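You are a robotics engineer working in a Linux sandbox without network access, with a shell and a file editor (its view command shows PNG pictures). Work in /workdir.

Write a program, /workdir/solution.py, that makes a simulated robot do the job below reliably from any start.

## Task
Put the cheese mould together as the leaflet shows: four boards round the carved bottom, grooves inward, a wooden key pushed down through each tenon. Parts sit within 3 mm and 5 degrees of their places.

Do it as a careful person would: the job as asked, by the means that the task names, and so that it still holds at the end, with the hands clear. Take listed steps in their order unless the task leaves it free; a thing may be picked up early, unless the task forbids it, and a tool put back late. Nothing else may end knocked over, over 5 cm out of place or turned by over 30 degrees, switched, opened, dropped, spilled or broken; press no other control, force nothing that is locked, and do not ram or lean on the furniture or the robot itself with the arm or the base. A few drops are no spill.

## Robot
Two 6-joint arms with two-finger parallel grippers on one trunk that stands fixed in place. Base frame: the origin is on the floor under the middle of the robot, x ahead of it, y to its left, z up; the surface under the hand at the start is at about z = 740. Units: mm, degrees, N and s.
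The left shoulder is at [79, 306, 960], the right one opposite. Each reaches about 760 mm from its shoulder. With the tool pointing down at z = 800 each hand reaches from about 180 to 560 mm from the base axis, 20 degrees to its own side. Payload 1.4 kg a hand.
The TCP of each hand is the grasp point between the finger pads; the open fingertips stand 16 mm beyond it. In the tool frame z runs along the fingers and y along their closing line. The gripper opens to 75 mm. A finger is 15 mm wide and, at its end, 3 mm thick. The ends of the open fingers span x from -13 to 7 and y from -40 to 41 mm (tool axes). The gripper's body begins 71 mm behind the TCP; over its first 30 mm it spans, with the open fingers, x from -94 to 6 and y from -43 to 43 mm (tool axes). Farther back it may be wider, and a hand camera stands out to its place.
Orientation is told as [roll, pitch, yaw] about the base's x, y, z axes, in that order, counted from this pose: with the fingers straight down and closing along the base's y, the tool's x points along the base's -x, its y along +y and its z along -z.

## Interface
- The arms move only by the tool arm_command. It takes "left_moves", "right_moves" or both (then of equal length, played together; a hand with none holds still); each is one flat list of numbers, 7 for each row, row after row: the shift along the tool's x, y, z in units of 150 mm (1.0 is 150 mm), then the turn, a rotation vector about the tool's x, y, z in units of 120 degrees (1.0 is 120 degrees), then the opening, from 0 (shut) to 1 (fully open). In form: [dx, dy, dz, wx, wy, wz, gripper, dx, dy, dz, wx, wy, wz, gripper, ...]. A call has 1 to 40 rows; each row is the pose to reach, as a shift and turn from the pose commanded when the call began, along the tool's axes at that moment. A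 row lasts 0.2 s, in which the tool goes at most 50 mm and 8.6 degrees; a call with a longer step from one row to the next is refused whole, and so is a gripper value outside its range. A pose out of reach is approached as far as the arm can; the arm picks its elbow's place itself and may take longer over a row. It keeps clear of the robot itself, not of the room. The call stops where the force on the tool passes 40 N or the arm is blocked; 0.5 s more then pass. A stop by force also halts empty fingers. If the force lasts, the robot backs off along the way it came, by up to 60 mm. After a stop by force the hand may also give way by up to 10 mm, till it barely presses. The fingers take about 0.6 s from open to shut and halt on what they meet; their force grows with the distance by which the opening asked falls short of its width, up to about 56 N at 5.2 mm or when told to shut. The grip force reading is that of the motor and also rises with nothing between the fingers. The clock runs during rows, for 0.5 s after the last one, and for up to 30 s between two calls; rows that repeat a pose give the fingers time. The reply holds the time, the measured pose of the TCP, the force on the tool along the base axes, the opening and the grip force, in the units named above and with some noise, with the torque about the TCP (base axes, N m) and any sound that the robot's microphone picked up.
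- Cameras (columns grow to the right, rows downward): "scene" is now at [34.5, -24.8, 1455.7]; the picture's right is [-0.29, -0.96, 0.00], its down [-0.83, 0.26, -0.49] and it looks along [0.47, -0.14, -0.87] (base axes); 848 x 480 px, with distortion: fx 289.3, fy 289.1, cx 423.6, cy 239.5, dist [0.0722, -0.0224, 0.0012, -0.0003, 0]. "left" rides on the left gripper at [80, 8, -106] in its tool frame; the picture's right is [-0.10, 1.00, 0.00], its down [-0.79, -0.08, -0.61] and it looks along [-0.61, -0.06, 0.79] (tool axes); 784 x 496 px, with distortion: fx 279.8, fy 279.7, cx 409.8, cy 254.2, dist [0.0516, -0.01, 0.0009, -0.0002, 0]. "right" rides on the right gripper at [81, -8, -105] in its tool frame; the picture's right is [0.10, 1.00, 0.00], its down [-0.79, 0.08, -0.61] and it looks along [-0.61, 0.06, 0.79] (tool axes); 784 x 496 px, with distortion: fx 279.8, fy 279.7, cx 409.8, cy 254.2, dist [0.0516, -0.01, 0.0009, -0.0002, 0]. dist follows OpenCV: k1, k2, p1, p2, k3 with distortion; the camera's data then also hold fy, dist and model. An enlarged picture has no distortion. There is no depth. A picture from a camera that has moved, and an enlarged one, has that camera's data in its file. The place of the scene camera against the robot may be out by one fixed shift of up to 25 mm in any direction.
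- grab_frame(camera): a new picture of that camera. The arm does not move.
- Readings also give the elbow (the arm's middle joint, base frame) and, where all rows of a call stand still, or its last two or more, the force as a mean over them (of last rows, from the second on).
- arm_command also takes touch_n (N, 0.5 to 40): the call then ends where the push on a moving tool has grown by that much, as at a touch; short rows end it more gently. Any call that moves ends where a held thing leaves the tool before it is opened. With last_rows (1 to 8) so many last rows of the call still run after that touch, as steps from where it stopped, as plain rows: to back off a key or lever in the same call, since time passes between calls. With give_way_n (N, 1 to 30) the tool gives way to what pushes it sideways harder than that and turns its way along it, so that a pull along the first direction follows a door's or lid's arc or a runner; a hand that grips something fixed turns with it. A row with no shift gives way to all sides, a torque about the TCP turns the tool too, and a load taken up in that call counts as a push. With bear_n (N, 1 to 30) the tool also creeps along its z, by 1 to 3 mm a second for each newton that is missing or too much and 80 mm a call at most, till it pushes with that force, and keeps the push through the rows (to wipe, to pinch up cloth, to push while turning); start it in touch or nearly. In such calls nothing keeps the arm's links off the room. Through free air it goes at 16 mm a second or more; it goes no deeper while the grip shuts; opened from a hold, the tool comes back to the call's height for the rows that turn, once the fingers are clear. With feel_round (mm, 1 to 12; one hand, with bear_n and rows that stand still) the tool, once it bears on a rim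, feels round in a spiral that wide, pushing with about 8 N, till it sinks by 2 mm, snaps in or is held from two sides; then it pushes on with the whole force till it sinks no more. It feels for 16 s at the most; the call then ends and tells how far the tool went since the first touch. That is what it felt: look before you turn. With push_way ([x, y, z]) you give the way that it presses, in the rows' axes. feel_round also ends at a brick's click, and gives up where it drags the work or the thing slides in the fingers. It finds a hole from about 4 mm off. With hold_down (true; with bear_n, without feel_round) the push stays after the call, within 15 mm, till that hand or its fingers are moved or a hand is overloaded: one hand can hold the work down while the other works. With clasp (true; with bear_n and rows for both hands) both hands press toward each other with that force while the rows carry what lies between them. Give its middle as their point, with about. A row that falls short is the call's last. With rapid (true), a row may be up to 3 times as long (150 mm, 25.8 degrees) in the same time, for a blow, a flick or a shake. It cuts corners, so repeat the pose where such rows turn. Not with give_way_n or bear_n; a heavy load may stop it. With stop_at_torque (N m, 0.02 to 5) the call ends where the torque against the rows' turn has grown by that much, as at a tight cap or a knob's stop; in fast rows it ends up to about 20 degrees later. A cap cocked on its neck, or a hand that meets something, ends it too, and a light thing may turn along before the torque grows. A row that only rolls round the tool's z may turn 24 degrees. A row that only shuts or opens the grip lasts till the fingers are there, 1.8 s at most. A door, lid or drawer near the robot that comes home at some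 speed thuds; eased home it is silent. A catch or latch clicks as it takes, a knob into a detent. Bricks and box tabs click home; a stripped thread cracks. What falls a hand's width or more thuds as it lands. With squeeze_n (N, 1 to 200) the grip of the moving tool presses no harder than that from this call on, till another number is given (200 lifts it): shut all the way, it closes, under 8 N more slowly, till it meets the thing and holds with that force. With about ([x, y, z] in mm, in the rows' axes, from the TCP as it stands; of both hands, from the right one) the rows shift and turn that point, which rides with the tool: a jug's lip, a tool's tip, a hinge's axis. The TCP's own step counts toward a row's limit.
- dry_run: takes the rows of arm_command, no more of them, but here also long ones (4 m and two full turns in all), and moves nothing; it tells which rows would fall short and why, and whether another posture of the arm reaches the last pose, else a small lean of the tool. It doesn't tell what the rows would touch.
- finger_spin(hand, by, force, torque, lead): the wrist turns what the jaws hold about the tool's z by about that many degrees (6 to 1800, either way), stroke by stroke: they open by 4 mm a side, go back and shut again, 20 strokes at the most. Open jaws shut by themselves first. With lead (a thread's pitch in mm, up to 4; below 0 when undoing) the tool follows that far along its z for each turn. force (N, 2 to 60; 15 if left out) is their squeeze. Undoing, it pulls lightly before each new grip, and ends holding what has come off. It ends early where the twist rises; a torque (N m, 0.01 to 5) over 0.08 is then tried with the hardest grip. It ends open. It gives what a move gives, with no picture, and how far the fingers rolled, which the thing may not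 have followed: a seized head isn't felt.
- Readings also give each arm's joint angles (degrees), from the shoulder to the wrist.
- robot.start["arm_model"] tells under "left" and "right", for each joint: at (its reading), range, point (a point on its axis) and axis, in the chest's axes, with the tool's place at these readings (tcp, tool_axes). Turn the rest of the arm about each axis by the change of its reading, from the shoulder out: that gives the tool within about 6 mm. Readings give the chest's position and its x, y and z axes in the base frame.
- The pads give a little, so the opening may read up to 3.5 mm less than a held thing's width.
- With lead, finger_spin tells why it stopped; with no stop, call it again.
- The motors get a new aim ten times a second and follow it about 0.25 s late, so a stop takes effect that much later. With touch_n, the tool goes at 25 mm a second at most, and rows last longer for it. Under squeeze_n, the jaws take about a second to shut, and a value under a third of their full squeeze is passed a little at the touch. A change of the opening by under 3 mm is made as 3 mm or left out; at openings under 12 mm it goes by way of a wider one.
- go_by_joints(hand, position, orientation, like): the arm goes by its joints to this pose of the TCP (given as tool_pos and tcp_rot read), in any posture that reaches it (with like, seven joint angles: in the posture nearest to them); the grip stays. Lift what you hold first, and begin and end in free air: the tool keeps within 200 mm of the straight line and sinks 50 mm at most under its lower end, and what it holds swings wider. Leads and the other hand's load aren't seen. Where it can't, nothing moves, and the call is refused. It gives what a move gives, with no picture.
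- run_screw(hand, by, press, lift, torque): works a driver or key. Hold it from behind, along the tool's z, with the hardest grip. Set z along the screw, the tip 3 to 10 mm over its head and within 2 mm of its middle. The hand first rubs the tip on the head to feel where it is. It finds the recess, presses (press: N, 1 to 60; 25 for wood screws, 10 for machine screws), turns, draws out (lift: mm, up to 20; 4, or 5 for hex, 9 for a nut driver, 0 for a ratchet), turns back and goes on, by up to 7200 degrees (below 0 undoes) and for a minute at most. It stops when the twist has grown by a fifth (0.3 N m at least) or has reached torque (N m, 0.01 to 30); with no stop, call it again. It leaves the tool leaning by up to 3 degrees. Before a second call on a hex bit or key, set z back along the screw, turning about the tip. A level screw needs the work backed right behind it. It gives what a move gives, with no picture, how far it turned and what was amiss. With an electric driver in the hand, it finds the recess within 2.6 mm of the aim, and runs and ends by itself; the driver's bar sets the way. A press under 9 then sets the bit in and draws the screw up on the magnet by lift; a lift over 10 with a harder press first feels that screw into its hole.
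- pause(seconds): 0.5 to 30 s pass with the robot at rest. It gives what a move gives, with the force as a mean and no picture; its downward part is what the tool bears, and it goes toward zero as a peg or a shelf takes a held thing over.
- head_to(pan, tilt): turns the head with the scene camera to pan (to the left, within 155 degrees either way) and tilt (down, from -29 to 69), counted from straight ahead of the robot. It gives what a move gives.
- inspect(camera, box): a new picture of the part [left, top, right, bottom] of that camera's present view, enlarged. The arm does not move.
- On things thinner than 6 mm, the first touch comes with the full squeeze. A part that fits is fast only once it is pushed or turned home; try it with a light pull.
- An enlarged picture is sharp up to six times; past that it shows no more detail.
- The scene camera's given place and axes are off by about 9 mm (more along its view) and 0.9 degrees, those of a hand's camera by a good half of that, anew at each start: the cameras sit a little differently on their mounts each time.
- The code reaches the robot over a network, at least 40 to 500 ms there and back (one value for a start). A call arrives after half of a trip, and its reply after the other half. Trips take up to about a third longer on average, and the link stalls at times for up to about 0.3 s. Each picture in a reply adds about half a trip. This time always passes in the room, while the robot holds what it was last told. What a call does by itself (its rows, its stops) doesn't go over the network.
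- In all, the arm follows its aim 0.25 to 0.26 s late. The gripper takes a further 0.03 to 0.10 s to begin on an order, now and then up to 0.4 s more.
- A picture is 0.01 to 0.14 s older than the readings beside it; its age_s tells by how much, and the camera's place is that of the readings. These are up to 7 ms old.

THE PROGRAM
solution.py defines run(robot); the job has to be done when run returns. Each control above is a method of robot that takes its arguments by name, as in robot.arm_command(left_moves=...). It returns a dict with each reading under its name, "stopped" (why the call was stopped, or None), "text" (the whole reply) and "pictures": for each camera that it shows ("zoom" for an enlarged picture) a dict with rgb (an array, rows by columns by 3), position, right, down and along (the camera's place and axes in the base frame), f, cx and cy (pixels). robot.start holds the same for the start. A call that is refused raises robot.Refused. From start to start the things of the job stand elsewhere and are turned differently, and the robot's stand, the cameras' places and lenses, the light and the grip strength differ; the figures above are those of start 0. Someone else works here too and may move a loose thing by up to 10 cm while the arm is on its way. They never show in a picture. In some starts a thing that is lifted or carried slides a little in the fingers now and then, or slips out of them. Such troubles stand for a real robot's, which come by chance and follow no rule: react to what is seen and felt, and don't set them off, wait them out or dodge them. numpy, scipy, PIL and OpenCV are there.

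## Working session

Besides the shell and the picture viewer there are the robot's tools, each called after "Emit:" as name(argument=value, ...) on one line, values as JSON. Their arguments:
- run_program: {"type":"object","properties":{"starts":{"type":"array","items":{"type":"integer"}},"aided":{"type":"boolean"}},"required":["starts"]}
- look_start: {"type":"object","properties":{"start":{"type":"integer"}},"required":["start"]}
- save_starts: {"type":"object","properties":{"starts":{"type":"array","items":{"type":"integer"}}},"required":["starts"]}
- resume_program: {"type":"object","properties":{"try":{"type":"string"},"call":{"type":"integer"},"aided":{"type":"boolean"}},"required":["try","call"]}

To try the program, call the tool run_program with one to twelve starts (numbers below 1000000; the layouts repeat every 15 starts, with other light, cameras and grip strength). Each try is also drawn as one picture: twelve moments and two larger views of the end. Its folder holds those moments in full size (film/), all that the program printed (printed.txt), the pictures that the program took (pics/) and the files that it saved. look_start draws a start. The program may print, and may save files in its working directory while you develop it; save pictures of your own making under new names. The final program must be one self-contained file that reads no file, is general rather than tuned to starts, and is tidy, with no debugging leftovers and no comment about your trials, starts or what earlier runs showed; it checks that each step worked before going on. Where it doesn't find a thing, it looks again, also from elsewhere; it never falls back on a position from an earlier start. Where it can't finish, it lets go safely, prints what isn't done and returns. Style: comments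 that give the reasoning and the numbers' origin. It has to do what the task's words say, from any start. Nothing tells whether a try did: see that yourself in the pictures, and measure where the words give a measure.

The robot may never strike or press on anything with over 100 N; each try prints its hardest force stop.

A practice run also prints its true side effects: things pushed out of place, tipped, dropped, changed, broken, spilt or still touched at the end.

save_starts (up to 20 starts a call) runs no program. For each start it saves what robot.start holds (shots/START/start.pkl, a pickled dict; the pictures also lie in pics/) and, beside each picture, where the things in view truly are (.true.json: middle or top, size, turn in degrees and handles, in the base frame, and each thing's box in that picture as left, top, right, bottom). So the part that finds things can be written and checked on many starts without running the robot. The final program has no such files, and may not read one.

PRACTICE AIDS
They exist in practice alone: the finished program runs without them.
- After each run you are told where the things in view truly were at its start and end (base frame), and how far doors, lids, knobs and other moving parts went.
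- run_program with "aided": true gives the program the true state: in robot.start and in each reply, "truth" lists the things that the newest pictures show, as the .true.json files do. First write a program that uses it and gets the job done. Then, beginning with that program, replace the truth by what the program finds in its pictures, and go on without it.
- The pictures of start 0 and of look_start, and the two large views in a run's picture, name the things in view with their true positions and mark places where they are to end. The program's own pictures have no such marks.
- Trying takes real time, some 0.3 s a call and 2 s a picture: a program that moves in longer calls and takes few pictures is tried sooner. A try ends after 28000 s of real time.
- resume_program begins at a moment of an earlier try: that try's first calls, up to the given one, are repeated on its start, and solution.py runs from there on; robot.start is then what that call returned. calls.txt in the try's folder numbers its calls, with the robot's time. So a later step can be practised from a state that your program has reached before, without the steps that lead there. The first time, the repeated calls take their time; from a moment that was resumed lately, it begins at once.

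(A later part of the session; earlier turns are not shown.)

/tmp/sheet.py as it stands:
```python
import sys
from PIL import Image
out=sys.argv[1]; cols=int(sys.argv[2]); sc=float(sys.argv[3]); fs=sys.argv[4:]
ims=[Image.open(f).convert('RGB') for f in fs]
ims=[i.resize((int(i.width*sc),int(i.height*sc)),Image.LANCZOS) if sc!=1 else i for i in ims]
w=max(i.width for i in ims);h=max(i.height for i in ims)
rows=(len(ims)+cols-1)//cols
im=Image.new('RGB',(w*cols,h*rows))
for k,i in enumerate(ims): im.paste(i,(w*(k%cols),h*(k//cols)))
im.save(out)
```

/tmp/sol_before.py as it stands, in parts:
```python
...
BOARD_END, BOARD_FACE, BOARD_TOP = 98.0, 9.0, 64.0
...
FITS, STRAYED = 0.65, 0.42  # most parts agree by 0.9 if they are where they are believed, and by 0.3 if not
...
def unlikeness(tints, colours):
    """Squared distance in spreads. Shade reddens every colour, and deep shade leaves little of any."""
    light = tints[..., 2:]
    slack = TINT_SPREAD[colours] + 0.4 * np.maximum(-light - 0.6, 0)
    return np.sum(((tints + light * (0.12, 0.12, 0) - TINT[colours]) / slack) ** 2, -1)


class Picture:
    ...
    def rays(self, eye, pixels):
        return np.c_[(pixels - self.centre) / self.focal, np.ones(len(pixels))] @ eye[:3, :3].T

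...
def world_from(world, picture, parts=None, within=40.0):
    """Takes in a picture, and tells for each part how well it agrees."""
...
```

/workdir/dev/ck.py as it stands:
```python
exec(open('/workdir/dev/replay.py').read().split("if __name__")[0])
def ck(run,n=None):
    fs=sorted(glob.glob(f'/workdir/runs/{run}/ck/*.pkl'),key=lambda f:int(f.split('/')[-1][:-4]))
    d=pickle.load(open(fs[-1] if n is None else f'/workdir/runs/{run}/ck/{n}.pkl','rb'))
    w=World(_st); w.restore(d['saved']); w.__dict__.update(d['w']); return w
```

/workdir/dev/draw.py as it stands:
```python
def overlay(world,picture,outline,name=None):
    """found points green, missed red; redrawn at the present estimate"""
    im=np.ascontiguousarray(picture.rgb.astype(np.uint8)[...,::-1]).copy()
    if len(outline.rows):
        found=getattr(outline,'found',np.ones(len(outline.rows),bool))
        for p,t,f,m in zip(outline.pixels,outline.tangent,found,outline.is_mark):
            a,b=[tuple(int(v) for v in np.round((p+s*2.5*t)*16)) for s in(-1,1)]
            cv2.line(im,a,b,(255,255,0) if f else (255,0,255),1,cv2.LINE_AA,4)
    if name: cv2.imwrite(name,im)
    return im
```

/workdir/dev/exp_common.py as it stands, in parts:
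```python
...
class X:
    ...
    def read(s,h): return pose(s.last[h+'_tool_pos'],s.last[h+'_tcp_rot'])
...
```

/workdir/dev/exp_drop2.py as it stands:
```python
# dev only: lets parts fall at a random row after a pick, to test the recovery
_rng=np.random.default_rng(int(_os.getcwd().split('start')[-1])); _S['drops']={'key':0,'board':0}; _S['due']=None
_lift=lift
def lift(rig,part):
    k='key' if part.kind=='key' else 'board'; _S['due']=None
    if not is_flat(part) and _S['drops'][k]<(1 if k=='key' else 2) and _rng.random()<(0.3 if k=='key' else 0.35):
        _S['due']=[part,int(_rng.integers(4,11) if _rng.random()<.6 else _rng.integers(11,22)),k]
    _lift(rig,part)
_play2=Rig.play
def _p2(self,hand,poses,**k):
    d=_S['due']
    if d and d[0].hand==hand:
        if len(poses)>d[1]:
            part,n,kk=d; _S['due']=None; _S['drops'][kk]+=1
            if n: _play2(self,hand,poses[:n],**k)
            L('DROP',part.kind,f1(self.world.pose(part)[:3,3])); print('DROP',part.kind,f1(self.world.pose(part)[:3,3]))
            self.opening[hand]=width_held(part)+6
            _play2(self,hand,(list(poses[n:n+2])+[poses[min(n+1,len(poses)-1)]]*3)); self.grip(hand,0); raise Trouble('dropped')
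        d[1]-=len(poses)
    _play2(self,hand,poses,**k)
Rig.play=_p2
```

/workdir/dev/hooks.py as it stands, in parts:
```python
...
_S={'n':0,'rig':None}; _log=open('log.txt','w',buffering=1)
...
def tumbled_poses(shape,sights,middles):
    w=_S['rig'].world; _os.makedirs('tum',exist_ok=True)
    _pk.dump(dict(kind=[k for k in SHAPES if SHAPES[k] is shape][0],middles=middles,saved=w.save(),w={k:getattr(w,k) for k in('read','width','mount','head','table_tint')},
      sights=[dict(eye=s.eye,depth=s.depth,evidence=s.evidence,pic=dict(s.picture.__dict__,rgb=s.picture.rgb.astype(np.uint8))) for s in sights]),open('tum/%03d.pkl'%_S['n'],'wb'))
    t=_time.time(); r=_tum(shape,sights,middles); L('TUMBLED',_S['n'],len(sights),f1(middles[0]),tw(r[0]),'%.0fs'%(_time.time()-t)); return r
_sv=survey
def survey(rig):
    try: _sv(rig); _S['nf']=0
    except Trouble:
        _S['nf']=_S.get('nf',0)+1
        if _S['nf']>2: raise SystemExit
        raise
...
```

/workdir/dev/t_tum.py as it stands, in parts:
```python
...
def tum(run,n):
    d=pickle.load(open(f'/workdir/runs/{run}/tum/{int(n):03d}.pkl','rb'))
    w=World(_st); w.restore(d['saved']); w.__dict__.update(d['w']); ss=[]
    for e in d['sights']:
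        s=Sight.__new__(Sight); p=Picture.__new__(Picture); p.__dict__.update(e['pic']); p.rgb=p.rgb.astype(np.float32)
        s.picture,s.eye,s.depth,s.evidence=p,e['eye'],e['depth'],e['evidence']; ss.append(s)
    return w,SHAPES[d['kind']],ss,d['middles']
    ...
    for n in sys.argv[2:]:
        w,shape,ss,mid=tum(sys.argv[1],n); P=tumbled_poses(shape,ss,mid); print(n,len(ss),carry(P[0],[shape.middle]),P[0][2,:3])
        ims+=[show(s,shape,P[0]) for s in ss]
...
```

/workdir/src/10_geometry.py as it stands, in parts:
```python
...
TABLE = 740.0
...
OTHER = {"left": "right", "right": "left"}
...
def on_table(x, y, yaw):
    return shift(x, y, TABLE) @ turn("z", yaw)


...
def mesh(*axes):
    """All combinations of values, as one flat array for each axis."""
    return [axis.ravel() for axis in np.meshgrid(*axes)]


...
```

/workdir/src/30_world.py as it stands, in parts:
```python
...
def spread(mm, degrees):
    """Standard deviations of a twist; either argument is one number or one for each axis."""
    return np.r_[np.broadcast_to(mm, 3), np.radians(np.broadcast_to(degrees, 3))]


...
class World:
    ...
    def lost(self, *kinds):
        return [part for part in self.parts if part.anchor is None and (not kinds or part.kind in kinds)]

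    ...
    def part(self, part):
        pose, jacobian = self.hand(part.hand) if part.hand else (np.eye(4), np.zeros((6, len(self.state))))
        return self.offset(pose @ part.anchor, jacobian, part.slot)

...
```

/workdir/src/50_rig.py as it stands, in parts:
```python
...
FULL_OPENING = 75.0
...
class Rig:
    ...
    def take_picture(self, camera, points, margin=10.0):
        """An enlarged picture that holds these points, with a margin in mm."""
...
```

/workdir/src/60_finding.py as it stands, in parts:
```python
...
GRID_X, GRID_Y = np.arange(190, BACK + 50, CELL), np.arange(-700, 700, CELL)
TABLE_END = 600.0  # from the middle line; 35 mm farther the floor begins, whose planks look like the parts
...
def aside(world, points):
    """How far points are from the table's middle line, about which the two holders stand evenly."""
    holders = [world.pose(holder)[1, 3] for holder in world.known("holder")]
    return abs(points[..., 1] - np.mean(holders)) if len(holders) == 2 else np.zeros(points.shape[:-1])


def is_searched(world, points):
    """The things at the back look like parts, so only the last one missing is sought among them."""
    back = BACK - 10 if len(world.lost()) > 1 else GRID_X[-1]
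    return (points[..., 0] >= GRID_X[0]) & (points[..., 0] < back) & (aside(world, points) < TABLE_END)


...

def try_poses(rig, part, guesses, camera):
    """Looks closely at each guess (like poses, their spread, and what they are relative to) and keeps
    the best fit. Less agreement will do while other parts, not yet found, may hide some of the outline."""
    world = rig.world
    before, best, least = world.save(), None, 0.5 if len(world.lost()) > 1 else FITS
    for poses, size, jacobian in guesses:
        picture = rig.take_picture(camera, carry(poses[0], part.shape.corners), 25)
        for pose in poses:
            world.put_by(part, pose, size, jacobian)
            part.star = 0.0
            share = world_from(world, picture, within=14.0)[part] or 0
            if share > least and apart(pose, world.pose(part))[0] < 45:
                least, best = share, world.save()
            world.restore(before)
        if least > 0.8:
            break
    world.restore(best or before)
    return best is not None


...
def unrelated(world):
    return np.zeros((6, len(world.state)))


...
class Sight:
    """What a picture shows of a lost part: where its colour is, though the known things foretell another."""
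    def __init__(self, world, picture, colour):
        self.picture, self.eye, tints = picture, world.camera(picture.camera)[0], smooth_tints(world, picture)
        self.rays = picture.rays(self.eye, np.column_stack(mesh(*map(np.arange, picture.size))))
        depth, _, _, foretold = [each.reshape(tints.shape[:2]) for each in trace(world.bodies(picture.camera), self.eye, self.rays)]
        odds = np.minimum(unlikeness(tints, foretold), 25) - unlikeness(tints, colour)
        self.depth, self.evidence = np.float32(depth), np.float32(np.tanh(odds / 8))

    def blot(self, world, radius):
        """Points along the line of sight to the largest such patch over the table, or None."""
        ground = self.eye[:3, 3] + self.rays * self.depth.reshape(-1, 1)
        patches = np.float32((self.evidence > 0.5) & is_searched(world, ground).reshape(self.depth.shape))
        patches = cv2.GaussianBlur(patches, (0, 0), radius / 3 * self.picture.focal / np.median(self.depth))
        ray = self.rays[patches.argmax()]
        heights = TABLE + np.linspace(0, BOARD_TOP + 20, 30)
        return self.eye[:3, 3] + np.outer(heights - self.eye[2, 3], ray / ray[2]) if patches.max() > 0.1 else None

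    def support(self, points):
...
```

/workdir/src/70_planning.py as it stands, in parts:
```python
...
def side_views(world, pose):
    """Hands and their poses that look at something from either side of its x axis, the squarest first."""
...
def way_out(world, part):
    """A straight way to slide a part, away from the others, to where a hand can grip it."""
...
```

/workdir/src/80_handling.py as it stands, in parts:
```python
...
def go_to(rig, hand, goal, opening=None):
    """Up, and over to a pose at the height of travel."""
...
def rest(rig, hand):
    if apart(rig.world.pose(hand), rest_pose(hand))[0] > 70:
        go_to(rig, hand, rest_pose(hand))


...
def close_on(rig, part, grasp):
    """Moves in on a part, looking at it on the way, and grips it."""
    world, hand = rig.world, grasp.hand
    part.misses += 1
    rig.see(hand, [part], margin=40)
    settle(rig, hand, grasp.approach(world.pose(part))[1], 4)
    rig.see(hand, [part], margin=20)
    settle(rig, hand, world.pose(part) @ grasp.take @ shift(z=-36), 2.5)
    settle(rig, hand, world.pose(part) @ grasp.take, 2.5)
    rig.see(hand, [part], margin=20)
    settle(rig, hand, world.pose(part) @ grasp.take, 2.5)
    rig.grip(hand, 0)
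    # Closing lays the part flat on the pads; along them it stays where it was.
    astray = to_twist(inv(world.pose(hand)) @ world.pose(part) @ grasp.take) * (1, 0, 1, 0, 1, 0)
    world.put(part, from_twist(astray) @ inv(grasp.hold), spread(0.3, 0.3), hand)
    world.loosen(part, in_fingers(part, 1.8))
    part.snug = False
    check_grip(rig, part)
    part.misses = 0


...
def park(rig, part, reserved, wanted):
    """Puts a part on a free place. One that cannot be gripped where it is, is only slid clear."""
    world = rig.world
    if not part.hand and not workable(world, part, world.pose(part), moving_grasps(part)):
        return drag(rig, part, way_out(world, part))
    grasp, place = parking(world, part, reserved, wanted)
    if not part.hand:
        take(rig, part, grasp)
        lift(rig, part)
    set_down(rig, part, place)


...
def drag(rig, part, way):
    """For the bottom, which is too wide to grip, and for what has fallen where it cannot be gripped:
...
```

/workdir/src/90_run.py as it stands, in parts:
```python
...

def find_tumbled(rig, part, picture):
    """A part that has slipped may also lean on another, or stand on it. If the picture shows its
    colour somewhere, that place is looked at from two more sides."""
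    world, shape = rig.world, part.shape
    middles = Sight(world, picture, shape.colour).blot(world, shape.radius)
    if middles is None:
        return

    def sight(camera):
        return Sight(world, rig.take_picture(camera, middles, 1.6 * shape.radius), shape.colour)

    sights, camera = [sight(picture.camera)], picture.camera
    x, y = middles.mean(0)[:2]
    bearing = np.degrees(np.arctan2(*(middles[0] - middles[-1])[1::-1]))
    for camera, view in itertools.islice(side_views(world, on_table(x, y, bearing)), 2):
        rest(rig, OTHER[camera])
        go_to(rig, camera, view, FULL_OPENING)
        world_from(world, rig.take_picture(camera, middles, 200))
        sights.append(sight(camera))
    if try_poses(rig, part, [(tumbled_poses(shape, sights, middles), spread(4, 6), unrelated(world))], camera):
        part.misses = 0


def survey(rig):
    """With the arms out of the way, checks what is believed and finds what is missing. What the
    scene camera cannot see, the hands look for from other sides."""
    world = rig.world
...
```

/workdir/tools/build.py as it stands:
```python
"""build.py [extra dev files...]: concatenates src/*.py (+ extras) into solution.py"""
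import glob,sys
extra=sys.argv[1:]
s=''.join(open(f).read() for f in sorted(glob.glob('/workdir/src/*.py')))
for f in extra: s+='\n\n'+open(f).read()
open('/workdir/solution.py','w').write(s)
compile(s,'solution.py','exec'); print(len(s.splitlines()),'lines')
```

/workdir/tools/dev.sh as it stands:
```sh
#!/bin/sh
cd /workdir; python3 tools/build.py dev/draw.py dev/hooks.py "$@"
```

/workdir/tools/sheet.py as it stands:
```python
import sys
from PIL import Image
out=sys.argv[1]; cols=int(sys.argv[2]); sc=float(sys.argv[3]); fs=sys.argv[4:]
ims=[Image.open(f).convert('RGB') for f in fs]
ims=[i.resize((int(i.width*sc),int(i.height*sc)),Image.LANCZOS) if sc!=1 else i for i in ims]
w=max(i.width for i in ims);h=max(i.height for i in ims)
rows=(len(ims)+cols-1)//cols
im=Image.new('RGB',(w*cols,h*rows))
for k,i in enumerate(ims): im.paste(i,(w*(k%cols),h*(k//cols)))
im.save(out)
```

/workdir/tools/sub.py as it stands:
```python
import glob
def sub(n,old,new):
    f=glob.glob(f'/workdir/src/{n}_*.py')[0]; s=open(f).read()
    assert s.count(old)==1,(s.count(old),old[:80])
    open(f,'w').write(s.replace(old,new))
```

View /workdir/pics/s.png

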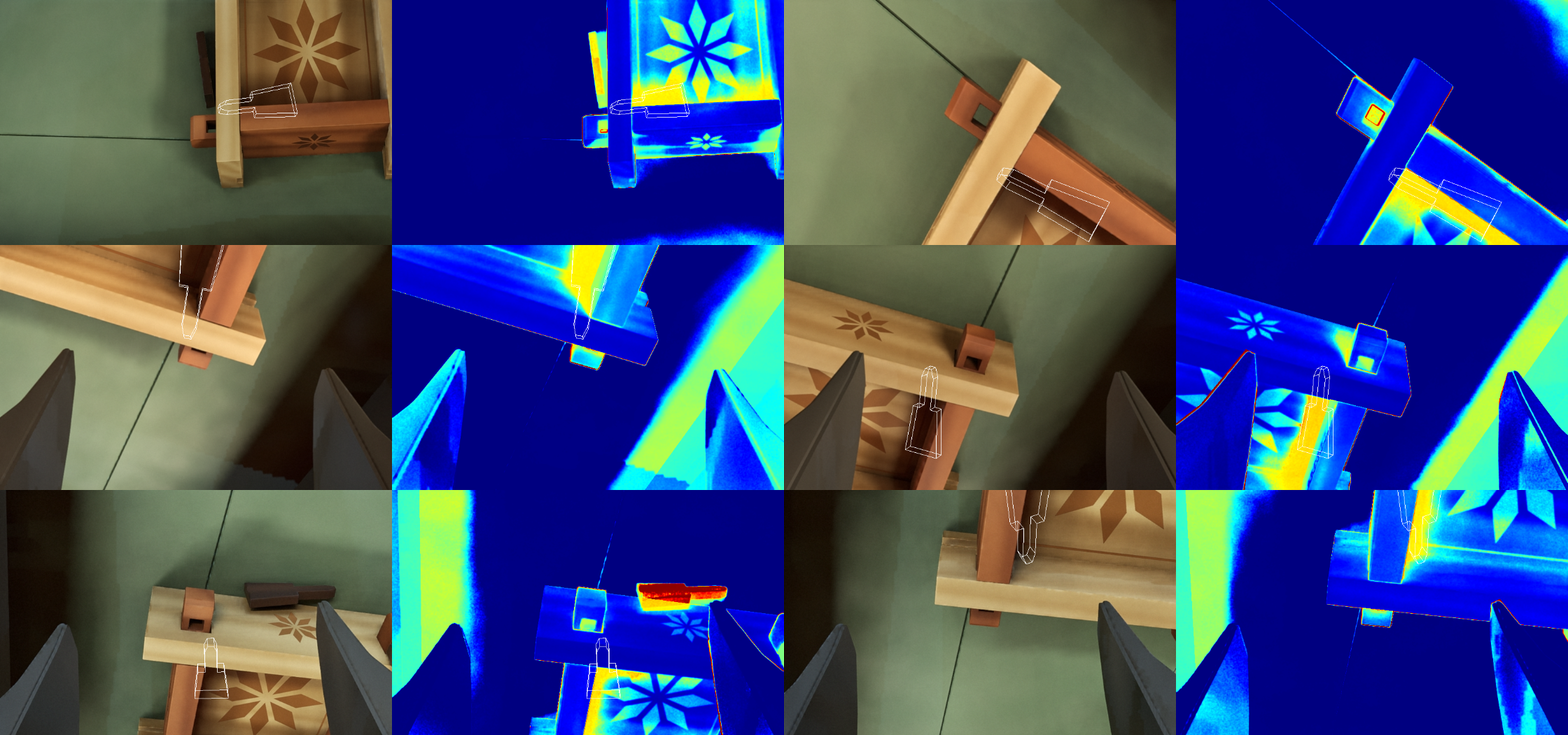

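```bash
cd /workdir; cat > /tmp/e.py <<'EOF'
exec(open('/workdir/tools/sub.py').read())
sub(60,'''        odds = np.minimum(unlikeness(tints, foretold), 25) - unlikeness(tints, colour)
''','''        odds = np.minimum(unlikeness(tints, foretold), 25) - unlikeness(tints, colour) - 3  # mere shade comes to 3
''')
sub(60,'''    return (points[..., 0] >= GRID_X[0]) & (points[..., 0] < back) & (aside(world, points) < TABLE_END)
''','''    x, _, z = np.moveaxis(points, -1, 0)
    return (x >= GRID_X[0]) & (x < back) & (z < TABLE + 90) & (aside(world, points) < TABLE_END)
''')
sub(60,'''"""Points along the line of sight to the largest such patch over the table, or None."""''','''"""Points along the line of sight to the largest such patch over the table, if there is one."""''')
sub(60,'''np.float32((self.evidence > 0.5) & is_searched(world, ground).reshape(self.depth.shape))''','''np.maximum(self.evidence, 0) * is_searched(world, ground).reshape(self.depth.shape)''')
sub(60,'''        heights = TABLE + np.linspace(0, BOARD_TOP + 20, 30)
        return self.eye[:3, 3] + np.outer(heights - self.eye[2, 3], ray / ray[2]) if patches.max() > 0.1 else None
''','''        heights = TABLE + np.linspace(0, BOARD_TOP + 20, 30 if patches.max() > 0.03 else 0)
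        return self.eye[:3, 3] + np.outer(heights - self.eye[2, 3], ray / ray[2])
''')
sub(60,'def try_poses(rig, part, guesses, camera):','def try_poses(rig, part, guesses, camera, least=0.5):')
sub(60,'''None, 0.5 if len(world.lost()) > 1 else FITS''','''None, least if len(world.lost()) > 1 else max(least, FITS)''')
sub(90,'    if middles is None:\n','    if not len(middles):\n')
sub(90,'''    if try_poses(rig, part, [(tumbled_poses(shape, sights, middles), spread(4, 6), unrelated(world))], camera):
''','''    poses = tumbled_poses(shape, sights, np.vstack([middles] + [each.blot(world, shape.radius) for each in sights]))
    if try_poses(rig, part, [(poses, spread(4, 6), unrelated(world))], camera, 0.77):
''')
sub(80,'''        return drag(rig, part, way_out(world, part))
''','''        part.misses += 1
        return drag(rig, part, way_out(world, part))
''')
EOF
python3 /tmp/e.py; sh tools/dev.sh; python3 - <<'EOF'
s=open('/workdir/dev/t_tum.py').read()
s=s.replace("ss.append(s)","s.rays=p.rays(s.eye,np.column_stack(mesh(*map(np.arange,p.size)))); ss.append(s)\n        if run<'041': s.evidence=np.float32(np.tanh(np.arctanh(np.clip(s.evidence,-.9999,.9999))-3/8))")
s=s.replace("P=tumbled_poses(shape,ss,mid)","B=[s.blot(w,shape.radius) for s in ss]; print([b[:1] for b in B]); P=tumbled_poses(shape,ss,np.vstack([mid]+B))")
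open('/workdir/dev/t_tum.py','w').write(s)
EOF
python3 dev/t_tum.py 038_start119 116 100;  python3 dev/t_tum.py 038_start119 22; python3 tools/sheet.py pics/s.png 1 0.7 pics/s.png
```

```text
2405 lines
[array([], shape=(0, 3), dtype=float64), array([], shape=(0, 3), dtype=float64), array([], shape=(0, 3), dtype=float64)]
116 3 [[287.94 -62.97 747.08]] [-0.49  0.61  0.62]
[array([[343.94,  83.54, 740.  ]]), array([[352.58,  87.84, 740.  ]]), array([[334.11,  82.16, 740.  ]])]
100 3 [[346.91  85.42 754.17]] [0.96 0.02 0.27]
[array([], shape=(0, 3), dtype=float64), array([], shape=(0, 3), dtype=float64), array([[341.05,  79.5 , 740.  ]])]
22 3 [[347.86  85.48 748.65]] [-0.96 -0.04  0.27]
```

View /workdir/pics/s.png

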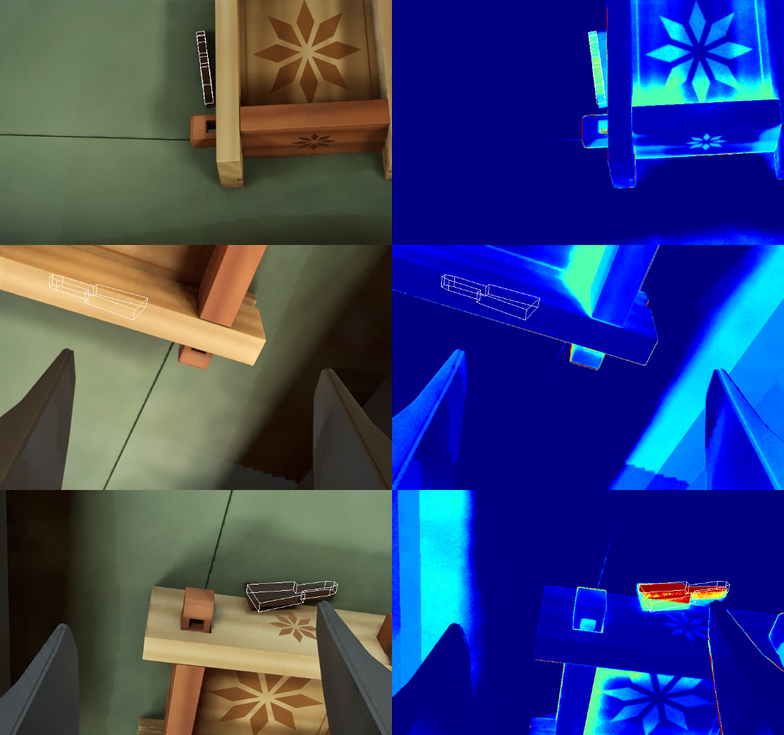

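```bash
cd /workdir; cat > /tmp/e.py <<'EOF'
exec(open('/workdir/tools/sub.py').read())
s=open('/workdir/src/90_run.py').read()
a=s.index('def find_tumbled('); b=s.index('def survey(')
new='''def find_tumbled(rig, part, picture):
    """A part that has slipped may also lean on another, or stand on it. If the picture shows its
    colour somewhere, that place is looked at from more sides. Among so many poses some fit by
    chance, so a close fit is asked for."""
    world, shape = rig.world, part.shape
    middles = Sight(world, picture, shape.colour).blot(world, shape.radius)
    if not len(middles):
        return

    def sight(camera):
        return Sight(world, rig.take_picture(camera, middles, 1.6 * shape.radius), shape.colour)

    sights = [sight(picture.camera)]
    bearing = np.degrees(np.arctan2(*(middles[0] - middles[-1])[1::-1]))
    for hand, view in itertools.islice(side_views(world, on_table(*middles.mean(0)[:2], bearing)), 3):
        rest(rig, OTHER[hand])
        go_to(rig, hand, view, FULL_OPENING)
        world_from(world, rig.take_picture(hand, middles, 200))
        sights.append(sight(hand))
        poses = tumbled_poses(shape, sights, np.vstack([middles, sights[-1].blot(world, shape.radius)]))
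        if try_poses(rig, part, [(poses, spread(4, 6), unrelated(world))], hand, 0.77):
            part.misses = 0
            return


'''
open('/workdir/src/90_run.py','w').write(s[:a]+new+s[b:])
sub(60,'patches.max() > 0.03','patches.max() > 0.01')
EOF
python3 /tmp/e.py; cat >> dev/hooks.py <<'EOF'
_sec3=secure
def secure(rig):
    _S['rounds']=_S.get('rounds',0)+1
    if _S['rounds']>9: raise SystemExit
    _sec3(rig)
EOF
sh tools/dev.sh
```

```text
2411 lines
```

Emit:
resume_program(try="037_start119", call=620)

```text
start 119: the program ran to its end; ended at 1227 s after 307 calls; force stops 0; side effects: none; picture: runs/041_start119/film.png
truly, at the start (base frame, mm): carved mould bottom middle [604.0, 188.0, 751.0], turned 21.0 degrees; tenon board middle [312.0, 114.0, 772.0], turned -13.0 degrees; mortise board middle [383.0, 484.0, 772.0], turned 11.0 degrees; tenon board middle [434.0, -35.0, 772.0], turned 160.0 degrees; mortise board middle [559.0, -123.0, 772.0], turned 5.0 degrees; wooden key middle [452.0, 395.0, 773.0], turned -90.0 degrees; wooden key middle [512.0, 395.0, 773.0], turned -90.0 degrees; wooden key middle [452.0, -195.0, 773.0], turned -90.0 degrees; wooden key middle [512.0, -195.0, 773.0], turned -90.0 degrees
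truly, at the end (base frame, mm): carved mould bottom middle [348.0, -1.0, 751.0], turned 4.0 degrees; tenon board middle [415.0, 3.0, 772.0], turned 94.0 degrees; mortise board middle [343.0, 66.0, 772.0], turned -176.0 degrees; tenon board middle [281.0, -7.0, 772.0], turned -86.0 degrees; mortise board middle [353.0, -69.0, 772.0], turned 4.0 degrees; wooden key middle [408.0, 84.0, 794.0], turned -176.0 degrees; wooden key middle [421.0, -78.0, 794.0], turned -176.0 degrees; wooden key middle [276.0, 74.0, 794.0], turned -176.0 degrees; wooden key middle [287.0, -88.0, 794.0], turned -176.0 degrees
in drag pic 28: Looking again: a key is not where it was.
in take pic 49: Looking again: the key is not in the fingers.
in drag pic 76: Looking again: a key is not where it was.
The mould is together.
real 500 s, 168 pictures
```

```bash
cd /workdir; cp runs/041_start119/log.txt logs/041_start119.txt; sed -i 's/_rng.integers(4,11) if _rng.random()<.6 else _rng.integers(11,22)/_rng.integers(4,12) if _rng.random()<.35 else _rng.integers(12,55)/' dev/exp_drop2.py; sed -i "s/_S\['rounds'\]>9/_S['rounds']>11/" dev/hooks.py; sh tools/dev.sh dev/exp_drop2.py; cp -r src backup/src_042; rm -rf runs/02[0-9]_*/pics runs/03[0-9]_*/pics; du -sh runs
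```

```text
2434 lines
17G	runs
```

Emit:
run_program(starts=[126,127,128,129,130,131,132,133,134,135])

```text
start 126: the program ran to its end; ended at 933 s after 710 calls; force stops 0; side effects: none; picture: runs/042_start126/film.png
truly, at the start (base frame, mm): carved mould bottom middle [540.0, -116.0, 751.0], turned -121.0 degrees; tenon board middle [537.0, 327.0, 772.0], turned -26.0 degrees; mortise board middle [534.0, 148.0, 772.0], turned -175.0 degrees; tenon board middle [622.0, -329.0, 772.0], turned -85.0 degrees; mortise board middle [411.0, 68.0, 772.0], turned -9.0 degrees; wooden key middle [452.0, 245.0, 773.0], turned -90.0 degrees; wooden key middle [512.0, 245.0, 773.0], turned -90.0 degrees; wooden key middle [452.0, -345.0, 773.0], turned -90.0 degrees; wooden key middle [512.0, -345.0, 773.0], turned -90.0 degrees
truly, at the end (base frame, mm): carved mould bottom middle [343.0, -2.0, 751.0], turned -93.0 degrees; tenon board middle [275.0, 0.0, 772.0], turned -92.0 degrees; mortise board middle [345.0, 65.0, 772.0], turned 177.0 degrees; tenon board middle [409.0, -6.0, 772.0], turned 87.0 degrees; mortise board middle [340.0, -70.0, 772.0], turned -3.0 degrees; wooden key middle [413.0, 74.0, 794.0], turned 178.0 degrees; wooden key middle [278.0, 81.0, 794.0], turned 178.0 degrees; wooden key middle [406.0, -87.0, 794.0], turned 177.0 degrees; wooden key middle [272.0, -81.0, 794.0], turned 177.0 degrees
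DROP tenon [535.9 337.8 776.7]
in seat_tenon_board pic 106: Looking again: dropped.
DROP mortise [355.8 135.4 751.0]
in seat_mortise_board pic 194: Looking again: dropped.
DROP key [443.9 146.6 847.2]
in seat_key pic 249: Looking again: dropped.
The mould is together.
real 1213 s, 354 pictures

start 127: the program ran to its end; ended at 981 s after 805 calls; force stops 0; side effects: none; picture: runs/042_start127/film.png
truly, at the start (base frame, mm): carved mould bottom middle [355.0, -2.0, 751.0], turned -45.0 degrees; tenon board middle [565.0, 137.0, 772.0], turned 110.0 degrees; mortise board middle [323.0, 199.0, 772.0], turned 49.0 degrees; tenon board middle [519.0, -90.0, 772.0], turned -123.0 degrees; mortise board middle [644.0, -300.0, 772.0], turned -70.0 degrees; wooden key middle [452.0, 295.0, 773.0], turned -90.0 degrees; wooden key middle [512.0, 295.0, 773.0], turned -90.0 degrees; wooden key middle [452.0, -295.0, 773.0], turned -90.0 degrees; wooden key middle [512.0, -295.0, 773.0], turned -90.0 degrees
truly, at the end (base frame, mm): carved mould bottom middle [352.0, 32.0, 751.0], turned -5.0 degrees; tenon board middle [419.0, 26.0, 772.0], turned 85.0 degrees; mortise board middle [347.0, -36.0, 772.0], turned -5.0 degrees; tenon board middle [285.0, 38.0, 772.0], turned -95.0 degrees; mortise board middle [358.0, 98.0, 772.0], turned 175.0 degrees; wooden key middle [427.0, 106.0, 794.0], turned 175.0 degrees; wooden key middle [292.0, 119.0, 794.0], turned 175.0 degrees; wooden key middle [412.0, -55.0, 794.0], turned 174.0 degrees; wooden key middle [278.0, -44.0, 794.0], turned 175.0 degrees
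DROP mortise [308.1 203.0 840.7]
in set_down pic 45: Looking again: dropped.
DROP tenon [246.8 34.6 855.8]
in seat_tenon_board pic 119: Looking again: dropped.
in drag pic 146: Looking again: a tenon is not where it was.
DROP key [452.3 -287.1 823.0]
in seat_key pic 333: Looking again: dropped.
The mould is together.
real 1309 s, 390 pictures

start 128: the program ran to its end; ended at 1066 s after 665 calls; force stops 0; side effects: none; picture: runs/042_start128/film.png
truly, at the start (base frame, mm): carved mould bottom middle [552.0, 62.0, 751.0], turned 173.0 degrees; tenon board middle [630.0, 267.0, 772.0], turned -98.0 degrees; mortise board middle [458.0, 194.0, 772.0], turned -18.0 degrees; tenon board middle [570.0, -79.0, 772.0], turned 14.0 degrees; mortise board middle [467.0, -298.0, 772.0], turned 90.0 degrees; wooden key middle [502.0, 345.0, 773.0], turned -90.0 degrees; wooden key middle [562.0, 345.0, 773.0], turned -90.0 degrees; wooden key middle [502.0, -245.0, 773.0], turned -90.0 degrees; wooden key middle [562.0, -245.0, 773.0], turned -90.0 degrees
truly, at the end (base frame, mm): carved mould bottom middle [365.0, -7.0, 751.0], turned 178.0 degrees; tenon board middle [297.0, -5.0, 772.0], turned -93.0 degrees; mortise board middle [367.0, 60.0, 772.0], turned 178.0 degrees; tenon board middle [432.0, -10.0, 772.0], turned 88.0 degrees; mortise board middle [361.0, -75.0, 772.0], turned -2.0 degrees; wooden key middle [435.0, 71.0, 794.0], turned 178.0 degrees; wooden key middle [301.0, 76.0, 794.0], turned -3.0 degrees; wooden key middle [293.0, -86.0, 794.0], turned -3.0 degrees; wooden key middle [429.0, -91.0, 794.0], turned -1.0 degrees
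in seat_tenon_board pic 74: Looking again: the right arm stopped: stopped in row 1 (right hand): the held thing left the tool; the commanded pose is now the measured one.
in take pic 90: Looking again: a tenon is not where it was.
DROP mortise [387.5 -157.4 855.4]
in seat_mortise_board pic 148: Looking again: dropped.
The mould is together.
real 1302 s, 321 pictures

start 129: the program ran to its end; ended at 855 s after 715 calls; force stops 0; side effects: none; picture: runs/042_start129/film.png
truly, at the start (base frame, mm): carved mould bottom middle [482.0, -24.0, 751.0], turned -68.0 degrees; tenon board middle [343.0, 264.0, 772.0], turned 73.0 degrees; mortise board middle [507.0, 148.0, 772.0], turned -8.0 degrees; tenon board middle [501.0, -315.0, 772.0], turned 162.0 degrees; mortise board middle [651.0, -72.0, 772.0], turned 90.0 degrees; wooden key middle [502.0, 345.0, 773.0], turned -90.0 degrees; wooden key middle [562.0, 345.0, 773.0], turned -90.0 degrees; wooden key middle [502.0, -245.0, 773.0], turned -90.0 degrees; wooden key middle [562.0, -245.0, 773.0], turned -90.0 degrees
truly, at the end (base frame, mm): carved mould bottom middle [374.0, -16.0, 751.0], turned -88.0 degrees; tenon board middle [307.0, -18.0, 772.0], turned -88.0 degrees; mortise board middle [371.0, 52.0, 772.0], turned -179.0 degrees; tenon board middle [441.0, -15.0, 772.0], turned 93.0 degrees; mortise board middle [377.0, -84.0, 772.0], turned 1.0 degrees; wooden key middle [437.0, 66.0, 794.0], turned -179.0 degrees; wooden key middle [304.0, 63.0, 794.0], turned -178.0 degrees; wooden key middle [445.0, -96.0, 794.0], turned -177.0 degrees; wooden key middle [310.0, -99.0, 794.0], turned -178.0 degrees
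DROP tenon [268.2 -23.7 742.3]
in seat_tenon_board pic 57: Looking again: dropped.
DROP mortise [477.1 -98.7 854.7]
in seat_mortise_board pic 159: Looking again: dropped.
DROP key [291.6 59.0 800.3]
in seat_key pic 239: Looking again: dropped.
The mould is together.
real 1177 s, 337 pictures

start 130: the program ran to its end; ended at 801 s after 672 calls; force stops 0; side effects: none; picture: runs/042_start130/film.png
truly, at the start (base frame, mm): carved mould bottom middle [396.0, 53.0, 751.0], turned 32.0 degrees; tenon board middle [596.0, 188.0, 772.0], turned -170.0 degrees; mortise board middle [353.0, 318.0, 772.0], turned 76.0 degrees; tenon board middle [607.0, 47.0, 772.0], turned -5.0 degrees; mortise board middle [488.0, -211.0, 772.0], turned -165.0 degrees; wooden key middle [502.0, 295.0, 773.0], turned -90.0 degrees; wooden key middle [562.0, 295.0, 773.0], turned -90.0 degrees; wooden key middle [502.0, -295.0, 773.0], turned -90.0 degrees; wooden key middle [562.0, -295.0, 773.0], turned -90.0 degrees
truly, at the end (base frame, mm): carved mould bottom middle [355.0, -3.0, 751.0], turned 1.0 degrees; tenon board middle [423.0, -1.0, 772.0], turned 92.0 degrees; mortise board middle [354.0, 65.0, 772.0], turned -179.0 degrees; tenon board middle [288.0, -3.0, 772.0], turned -88.0 degrees; mortise board middle [358.0, -70.0, 772.0], turned 1.0 degrees; wooden key middle [420.0, 80.0, 794.0], turned -178.0 degrees; wooden key middle [425.0, -82.0, 794.0], turned -178.0 degrees; wooden key middle [286.0, 78.0, 794.0], turned -179.0 degrees; wooden key middle [291.0, -84.0, 794.0], turned -179.0 degrees
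DROP tenon [598.9 62.8 840.4]
in set_down pic 59: Looking again: dropped.
DROP mortise [482.2 -154.3 863.6]
in set_down pic 128: Looking again: dropped.
in lift pic 160: Looking again: the left arm stopped: stopped in row 4 (left hand): the held thing left the tool; the commanded pose is now the measured one.
DROP key [389.0 121.7 844.8]
in seat_key pic 241: Looking again: dropped.
The mould is together.
real 1108 s, 324 pictures

start 131: the program ran to its end; ended at 2892 s after 1323 calls; force stops 0; side effects: none; picture: runs/042_start131/film.png
truly, at the start (base frame, mm): carved mould bottom middle [362.0, 152.0, 751.0], turned -48.0 degrees; tenon board middle [574.0, 236.0, 772.0], turned 127.0 degrees; mortise board middle [540.0, 512.0, 772.0], turned -3.0 degrees; tenon board middle [405.0, 7.0, 772.0], turned 160.0 degrees; mortise board middle [585.0, -122.0, 772.0], turned 70.0 degrees; wooden key middle [452.0, 445.0, 773.0], turned -90.0 degrees; wooden key middle [512.0, 445.0, 773.0], turned -90.0 degrees; wooden key middle [452.0, -145.0, 773.0], turned -90.0 degrees; wooden key middle [512.0, -145.0, 773.0], turned -90.0 degrees
truly, at the end (base frame, mm): carved mould bottom middle [343.0, 41.0, 751.0], turned -90.0 degrees; tenon board middle [395.0, 42.0, 774.0], turned 90.0 degrees; mortise board middle [540.0, 512.0, 772.0], turned -3.0 degrees; tenon board middle [276.0, 40.0, 772.0], turned -90.0 degrees; mortise board middle [460.0, -54.0, 782.0], turned 103.0 degrees; wooden key middle [452.0, 445.0, 773.0], turned -90.0 degrees; wooden key middle [512.0, 445.0, 773.0], turned -90.0 degrees; wooden key middle [450.0, -146.0, 774.0], turned -90.0 degrees; wooden key middle [514.0, -144.0, 773.0], turned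 -88.0 degrees
DROP mortise [525.3 -111.9 862.0]
in seat_mortise_board pic 96: Looking again: dropped.
in survey pic 269: Looking again: not found: key.
in drag pic 325: Looking again: a mortise is not where it was.
in drag pic 362: Looking again: a tenon seems to have been moved.
in survey pic 512: Looking again: not found: tenon.
in survey pic 659: Looking again: not found: tenon.
in survey pic 841: DEV STOP

start 132: the program ran to its end; ended at 794 s after 556 calls; force stops 0; side effects: none; picture: runs/042_start132/film.png
truly, at the start (base frame, mm): carved mould bottom middle [645.0, -39.0, 751.0], turned 97.0 degrees; tenon board middle [515.0, 264.0, 772.0], turned 6.0 degrees; mortise board middle [320.0, 291.0, 772.0], turned 76.0 degrees; tenon board middle [558.0, -313.0, 772.0], turned -11.0 degrees; mortise board middle [323.0, 59.0, 772.0], turned -166.0 degrees; wooden key middle [502.0, 395.0, 773.0], turned -90.0 degrees; wooden key middle [562.0, 395.0, 773.0], turned -90.0 degrees; wooden key middle [502.0, -195.0, 773.0], turned -90.0 degrees; wooden key middle [562.0, -195.0, 773.0], turned -90.0 degrees
truly, at the end (base frame, mm): carved mould bottom middle [359.0, -7.0, 751.0], turned 90.0 degrees; tenon board middle [292.0, -7.0, 772.0], turned -90.0 degrees; mortise board middle [359.0, 61.0, 772.0], turned -179.0 degrees; tenon board middle [427.0, -5.0, 772.0], turned 90.0 degrees; mortise board middle [360.0, -74.0, 772.0], turned 0.0 degrees; wooden key middle [426.0, 76.0, 794.0], turned 180.0 degrees; wooden key middle [292.0, 74.0, 794.0], turned -1.0 degrees; wooden key middle [427.0, -87.0, 794.0], turned -180.0 degrees; wooden key middle [293.0, -89.0, 794.0], turned 0.0 degrees
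DROP mortise [335.2 -188.2 860.9]
in set_down pic 30: Looking again: dropped.
DROP key [283.6 80.8 804.7]
in seat_key pic 206: Looking again: dropped.
The mould is together.
real 1025 s, 272 pictures

start 133: the program ran to its end; ended at 628 s after 498 calls; force stops 0; side effects: none; picture: runs/042_start133/film.png
truly, at the start (base frame, mm): carved mould bottom middle [521.0, 104.0, 751.0], turned -52.0 degrees; tenon board middle [496.0, 368.0, 772.0], turned 7.0 degrees; mortise board middle [380.0, 566.0, 772.0], turned -144.0 degrees; tenon board middle [305.0, 56.0, 772.0], turned 177.0 degrees; mortise board middle [595.0, -102.0, 772.0], turned 117.0 degrees; wooden key middle [452.0, 445.0, 773.0], turned -90.0 degrees; wooden key middle [512.0, 445.0, 773.0], turned -90.0 degrees; wooden key middle [452.0, -145.0, 773.0], turned -90.0 degrees; wooden key middle [512.0, -145.0, 773.0], turned -90.0 degrees
truly, at the end (base frame, mm): carved mould bottom middle [355.0, 46.0, 751.0], turned -87.0 degrees; tenon board middle [287.0, 44.0, 772.0], turned -87.0 degrees; mortise board middle [351.0, 115.0, 772.0], turned -177.0 degrees; tenon board middle [421.0, 51.0, 772.0], turned 93.0 degrees; mortise board middle [358.0, -21.0, 772.0], turned 3.0 degrees; wooden key middle [417.0, 133.0, 794.0], turned -178.0 degrees; wooden key middle [283.0, 125.0, 794.0], turned -177.0 degrees; wooden key middle [425.0, -30.0, 794.0], turned -177.0 degrees; wooden key middle [291.0, -38.0, 794.0], turned -177.0 degrees
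DROP key [412.4 132.5 804.7]
in seat_key pic 162: Looking again: dropped.
The mould is together.
real 858 s, 243 pictures

start 134: the program ran to its end; ended at 1048 s after 827 calls; force stops 0; side effects: none; picture: runs/042_start134/film.png
truly, at the start (base frame, mm): carved mould bottom middle [604.0, 188.0, 751.0], turned 21.0 degrees; tenon board middle [312.0, 114.0, 772.0], turned -13.0 degrees; mortise board middle [383.0, 484.0, 772.0], turned 11.0 degrees; tenon board middle [434.0, -35.0, 772.0], turned 160.0 degrees; mortise board middle [559.0, -123.0, 772.0], turned 4.0 degrees; wooden key middle [452.0, 395.0, 773.0], turned -90.0 degrees; wooden key middle [512.0, 395.0, 773.0], turned -90.0 degrees; wooden key middle [452.0, -195.0, 773.0], turned -90.0 degrees; wooden key middle [512.0, -195.0, 773.0], turned -90.0 degrees
truly, at the end (base frame, mm): carved mould bottom middle [350.0, 9.0, 751.0], turned 0.0 degrees; tenon board middle [417.0, 8.0, 772.0], turned 90.0 degrees; mortise board middle [349.0, 75.0, 772.0], turned 180.0 degrees; tenon board middle [283.0, 8.0, 772.0], turned -90.0 degrees; mortise board middle [350.0, -60.0, 772.0], turned 0.0 degrees; wooden key middle [416.0, 89.0, 794.0], turned -180.0 degrees; wooden key middle [282.0, 89.0, 794.0], turned -179.0 degrees; wooden key middle [283.0, -73.0, 794.0], turned -180.0 degrees; wooden key middle [416.0, -74.0, 794.0], turned -179.0 degrees
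DROP tenon [440.3 120.8 856.9]
in seat_tenon_board pic 95: Looking again: dropped.
DROP mortise [274.9 -286.8 859.1]
in seat_mortise_board pic 142: Looking again: dropped.
DROP key [455.4 -193.9 851.0]
in seat_key pic 277: Looking again: dropped.
in drag pic 308: Looking again: a key is not where it was.
The mould is together.
real 1384 s, 394 pictures

start 135: the program ran to its end; ended at 604 s after 465 calls; force stops 0; side effects: none; picture: runs/042_start135/film.png
truly, at the start (base frame, mm): carved mould bottom middle [509.0, -181.0, 751.0], turned -113.0 degrees; tenon board middle [634.0, 181.0, 772.0], turned -130.0 degrees; mortise board middle [302.0, 206.0, 772.0], turned 133.0 degrees; tenon board middle [319.0, -359.0, 772.0], turned 143.0 degrees; mortise board middle [615.0, -516.0, 772.0], turned -99.0 degrees; wooden key middle [452.0, 145.0, 773.0], turned -90.0 degrees; wooden key middle [512.0, 145.0, 773.0], turned -90.0 degrees; wooden key middle [452.0, -445.0, 773.0], turned -90.0 degrees; wooden key middle [512.0, -445.0, 773.0], turned -90.0 degrees
truly, at the end (base frame, mm): carved mould bottom middle [358.0, -36.0, 751.0], turned -92.0 degrees; tenon board middle [442.0, 106.0, 765.0], turned 173.0 degrees; mortise board middle [302.0, 207.0, 772.0], turned 133.0 degrees; tenon board middle [292.0, -33.0, 772.0], turned -92.0 degrees; mortise board middle [615.0, -516.0, 772.0], turned -99.0 degrees; wooden key middle [453.0, 146.0, 774.0], turned -94.0 degrees; wooden key middle [512.0, 145.0, 773.0], turned -90.0 degrees; wooden key middle [452.0, -445.0, 773.0], turned -90.0 degrees; wooden key middle [512.0, -445.0, 773.0], turned -90.0 degrees; leaflet middle [758.0, -198.0, 873.0], turned -88.0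 degrees
in spin pic 46: Looking again: a bottom is not where it was.
DROP tenon [445.4 196.6 880.8]
in seat_tenon_board pic 80: Looking again: dropped.
in drag pic 103: Looking again: a tenon is not where it was.
in drag pic 128: Looking again: a tenon is not where it was.
in drag pic 153: Looking again: a tenon is not where it was.
in drag pic 178: Looking again: a tenon is not where it was.
in drag pic 203: Looking again: a tenon is not where it was.
in drag pic 228: Looking again: a tenon is not where it was.
in drag pic 253: Looking again: a tenon is not where it was.
in drag pic 278: Looking again: a tenon is not where it was.
in drag pic 303: Looking again: a tenon is not where it was.
DEV STOP
```

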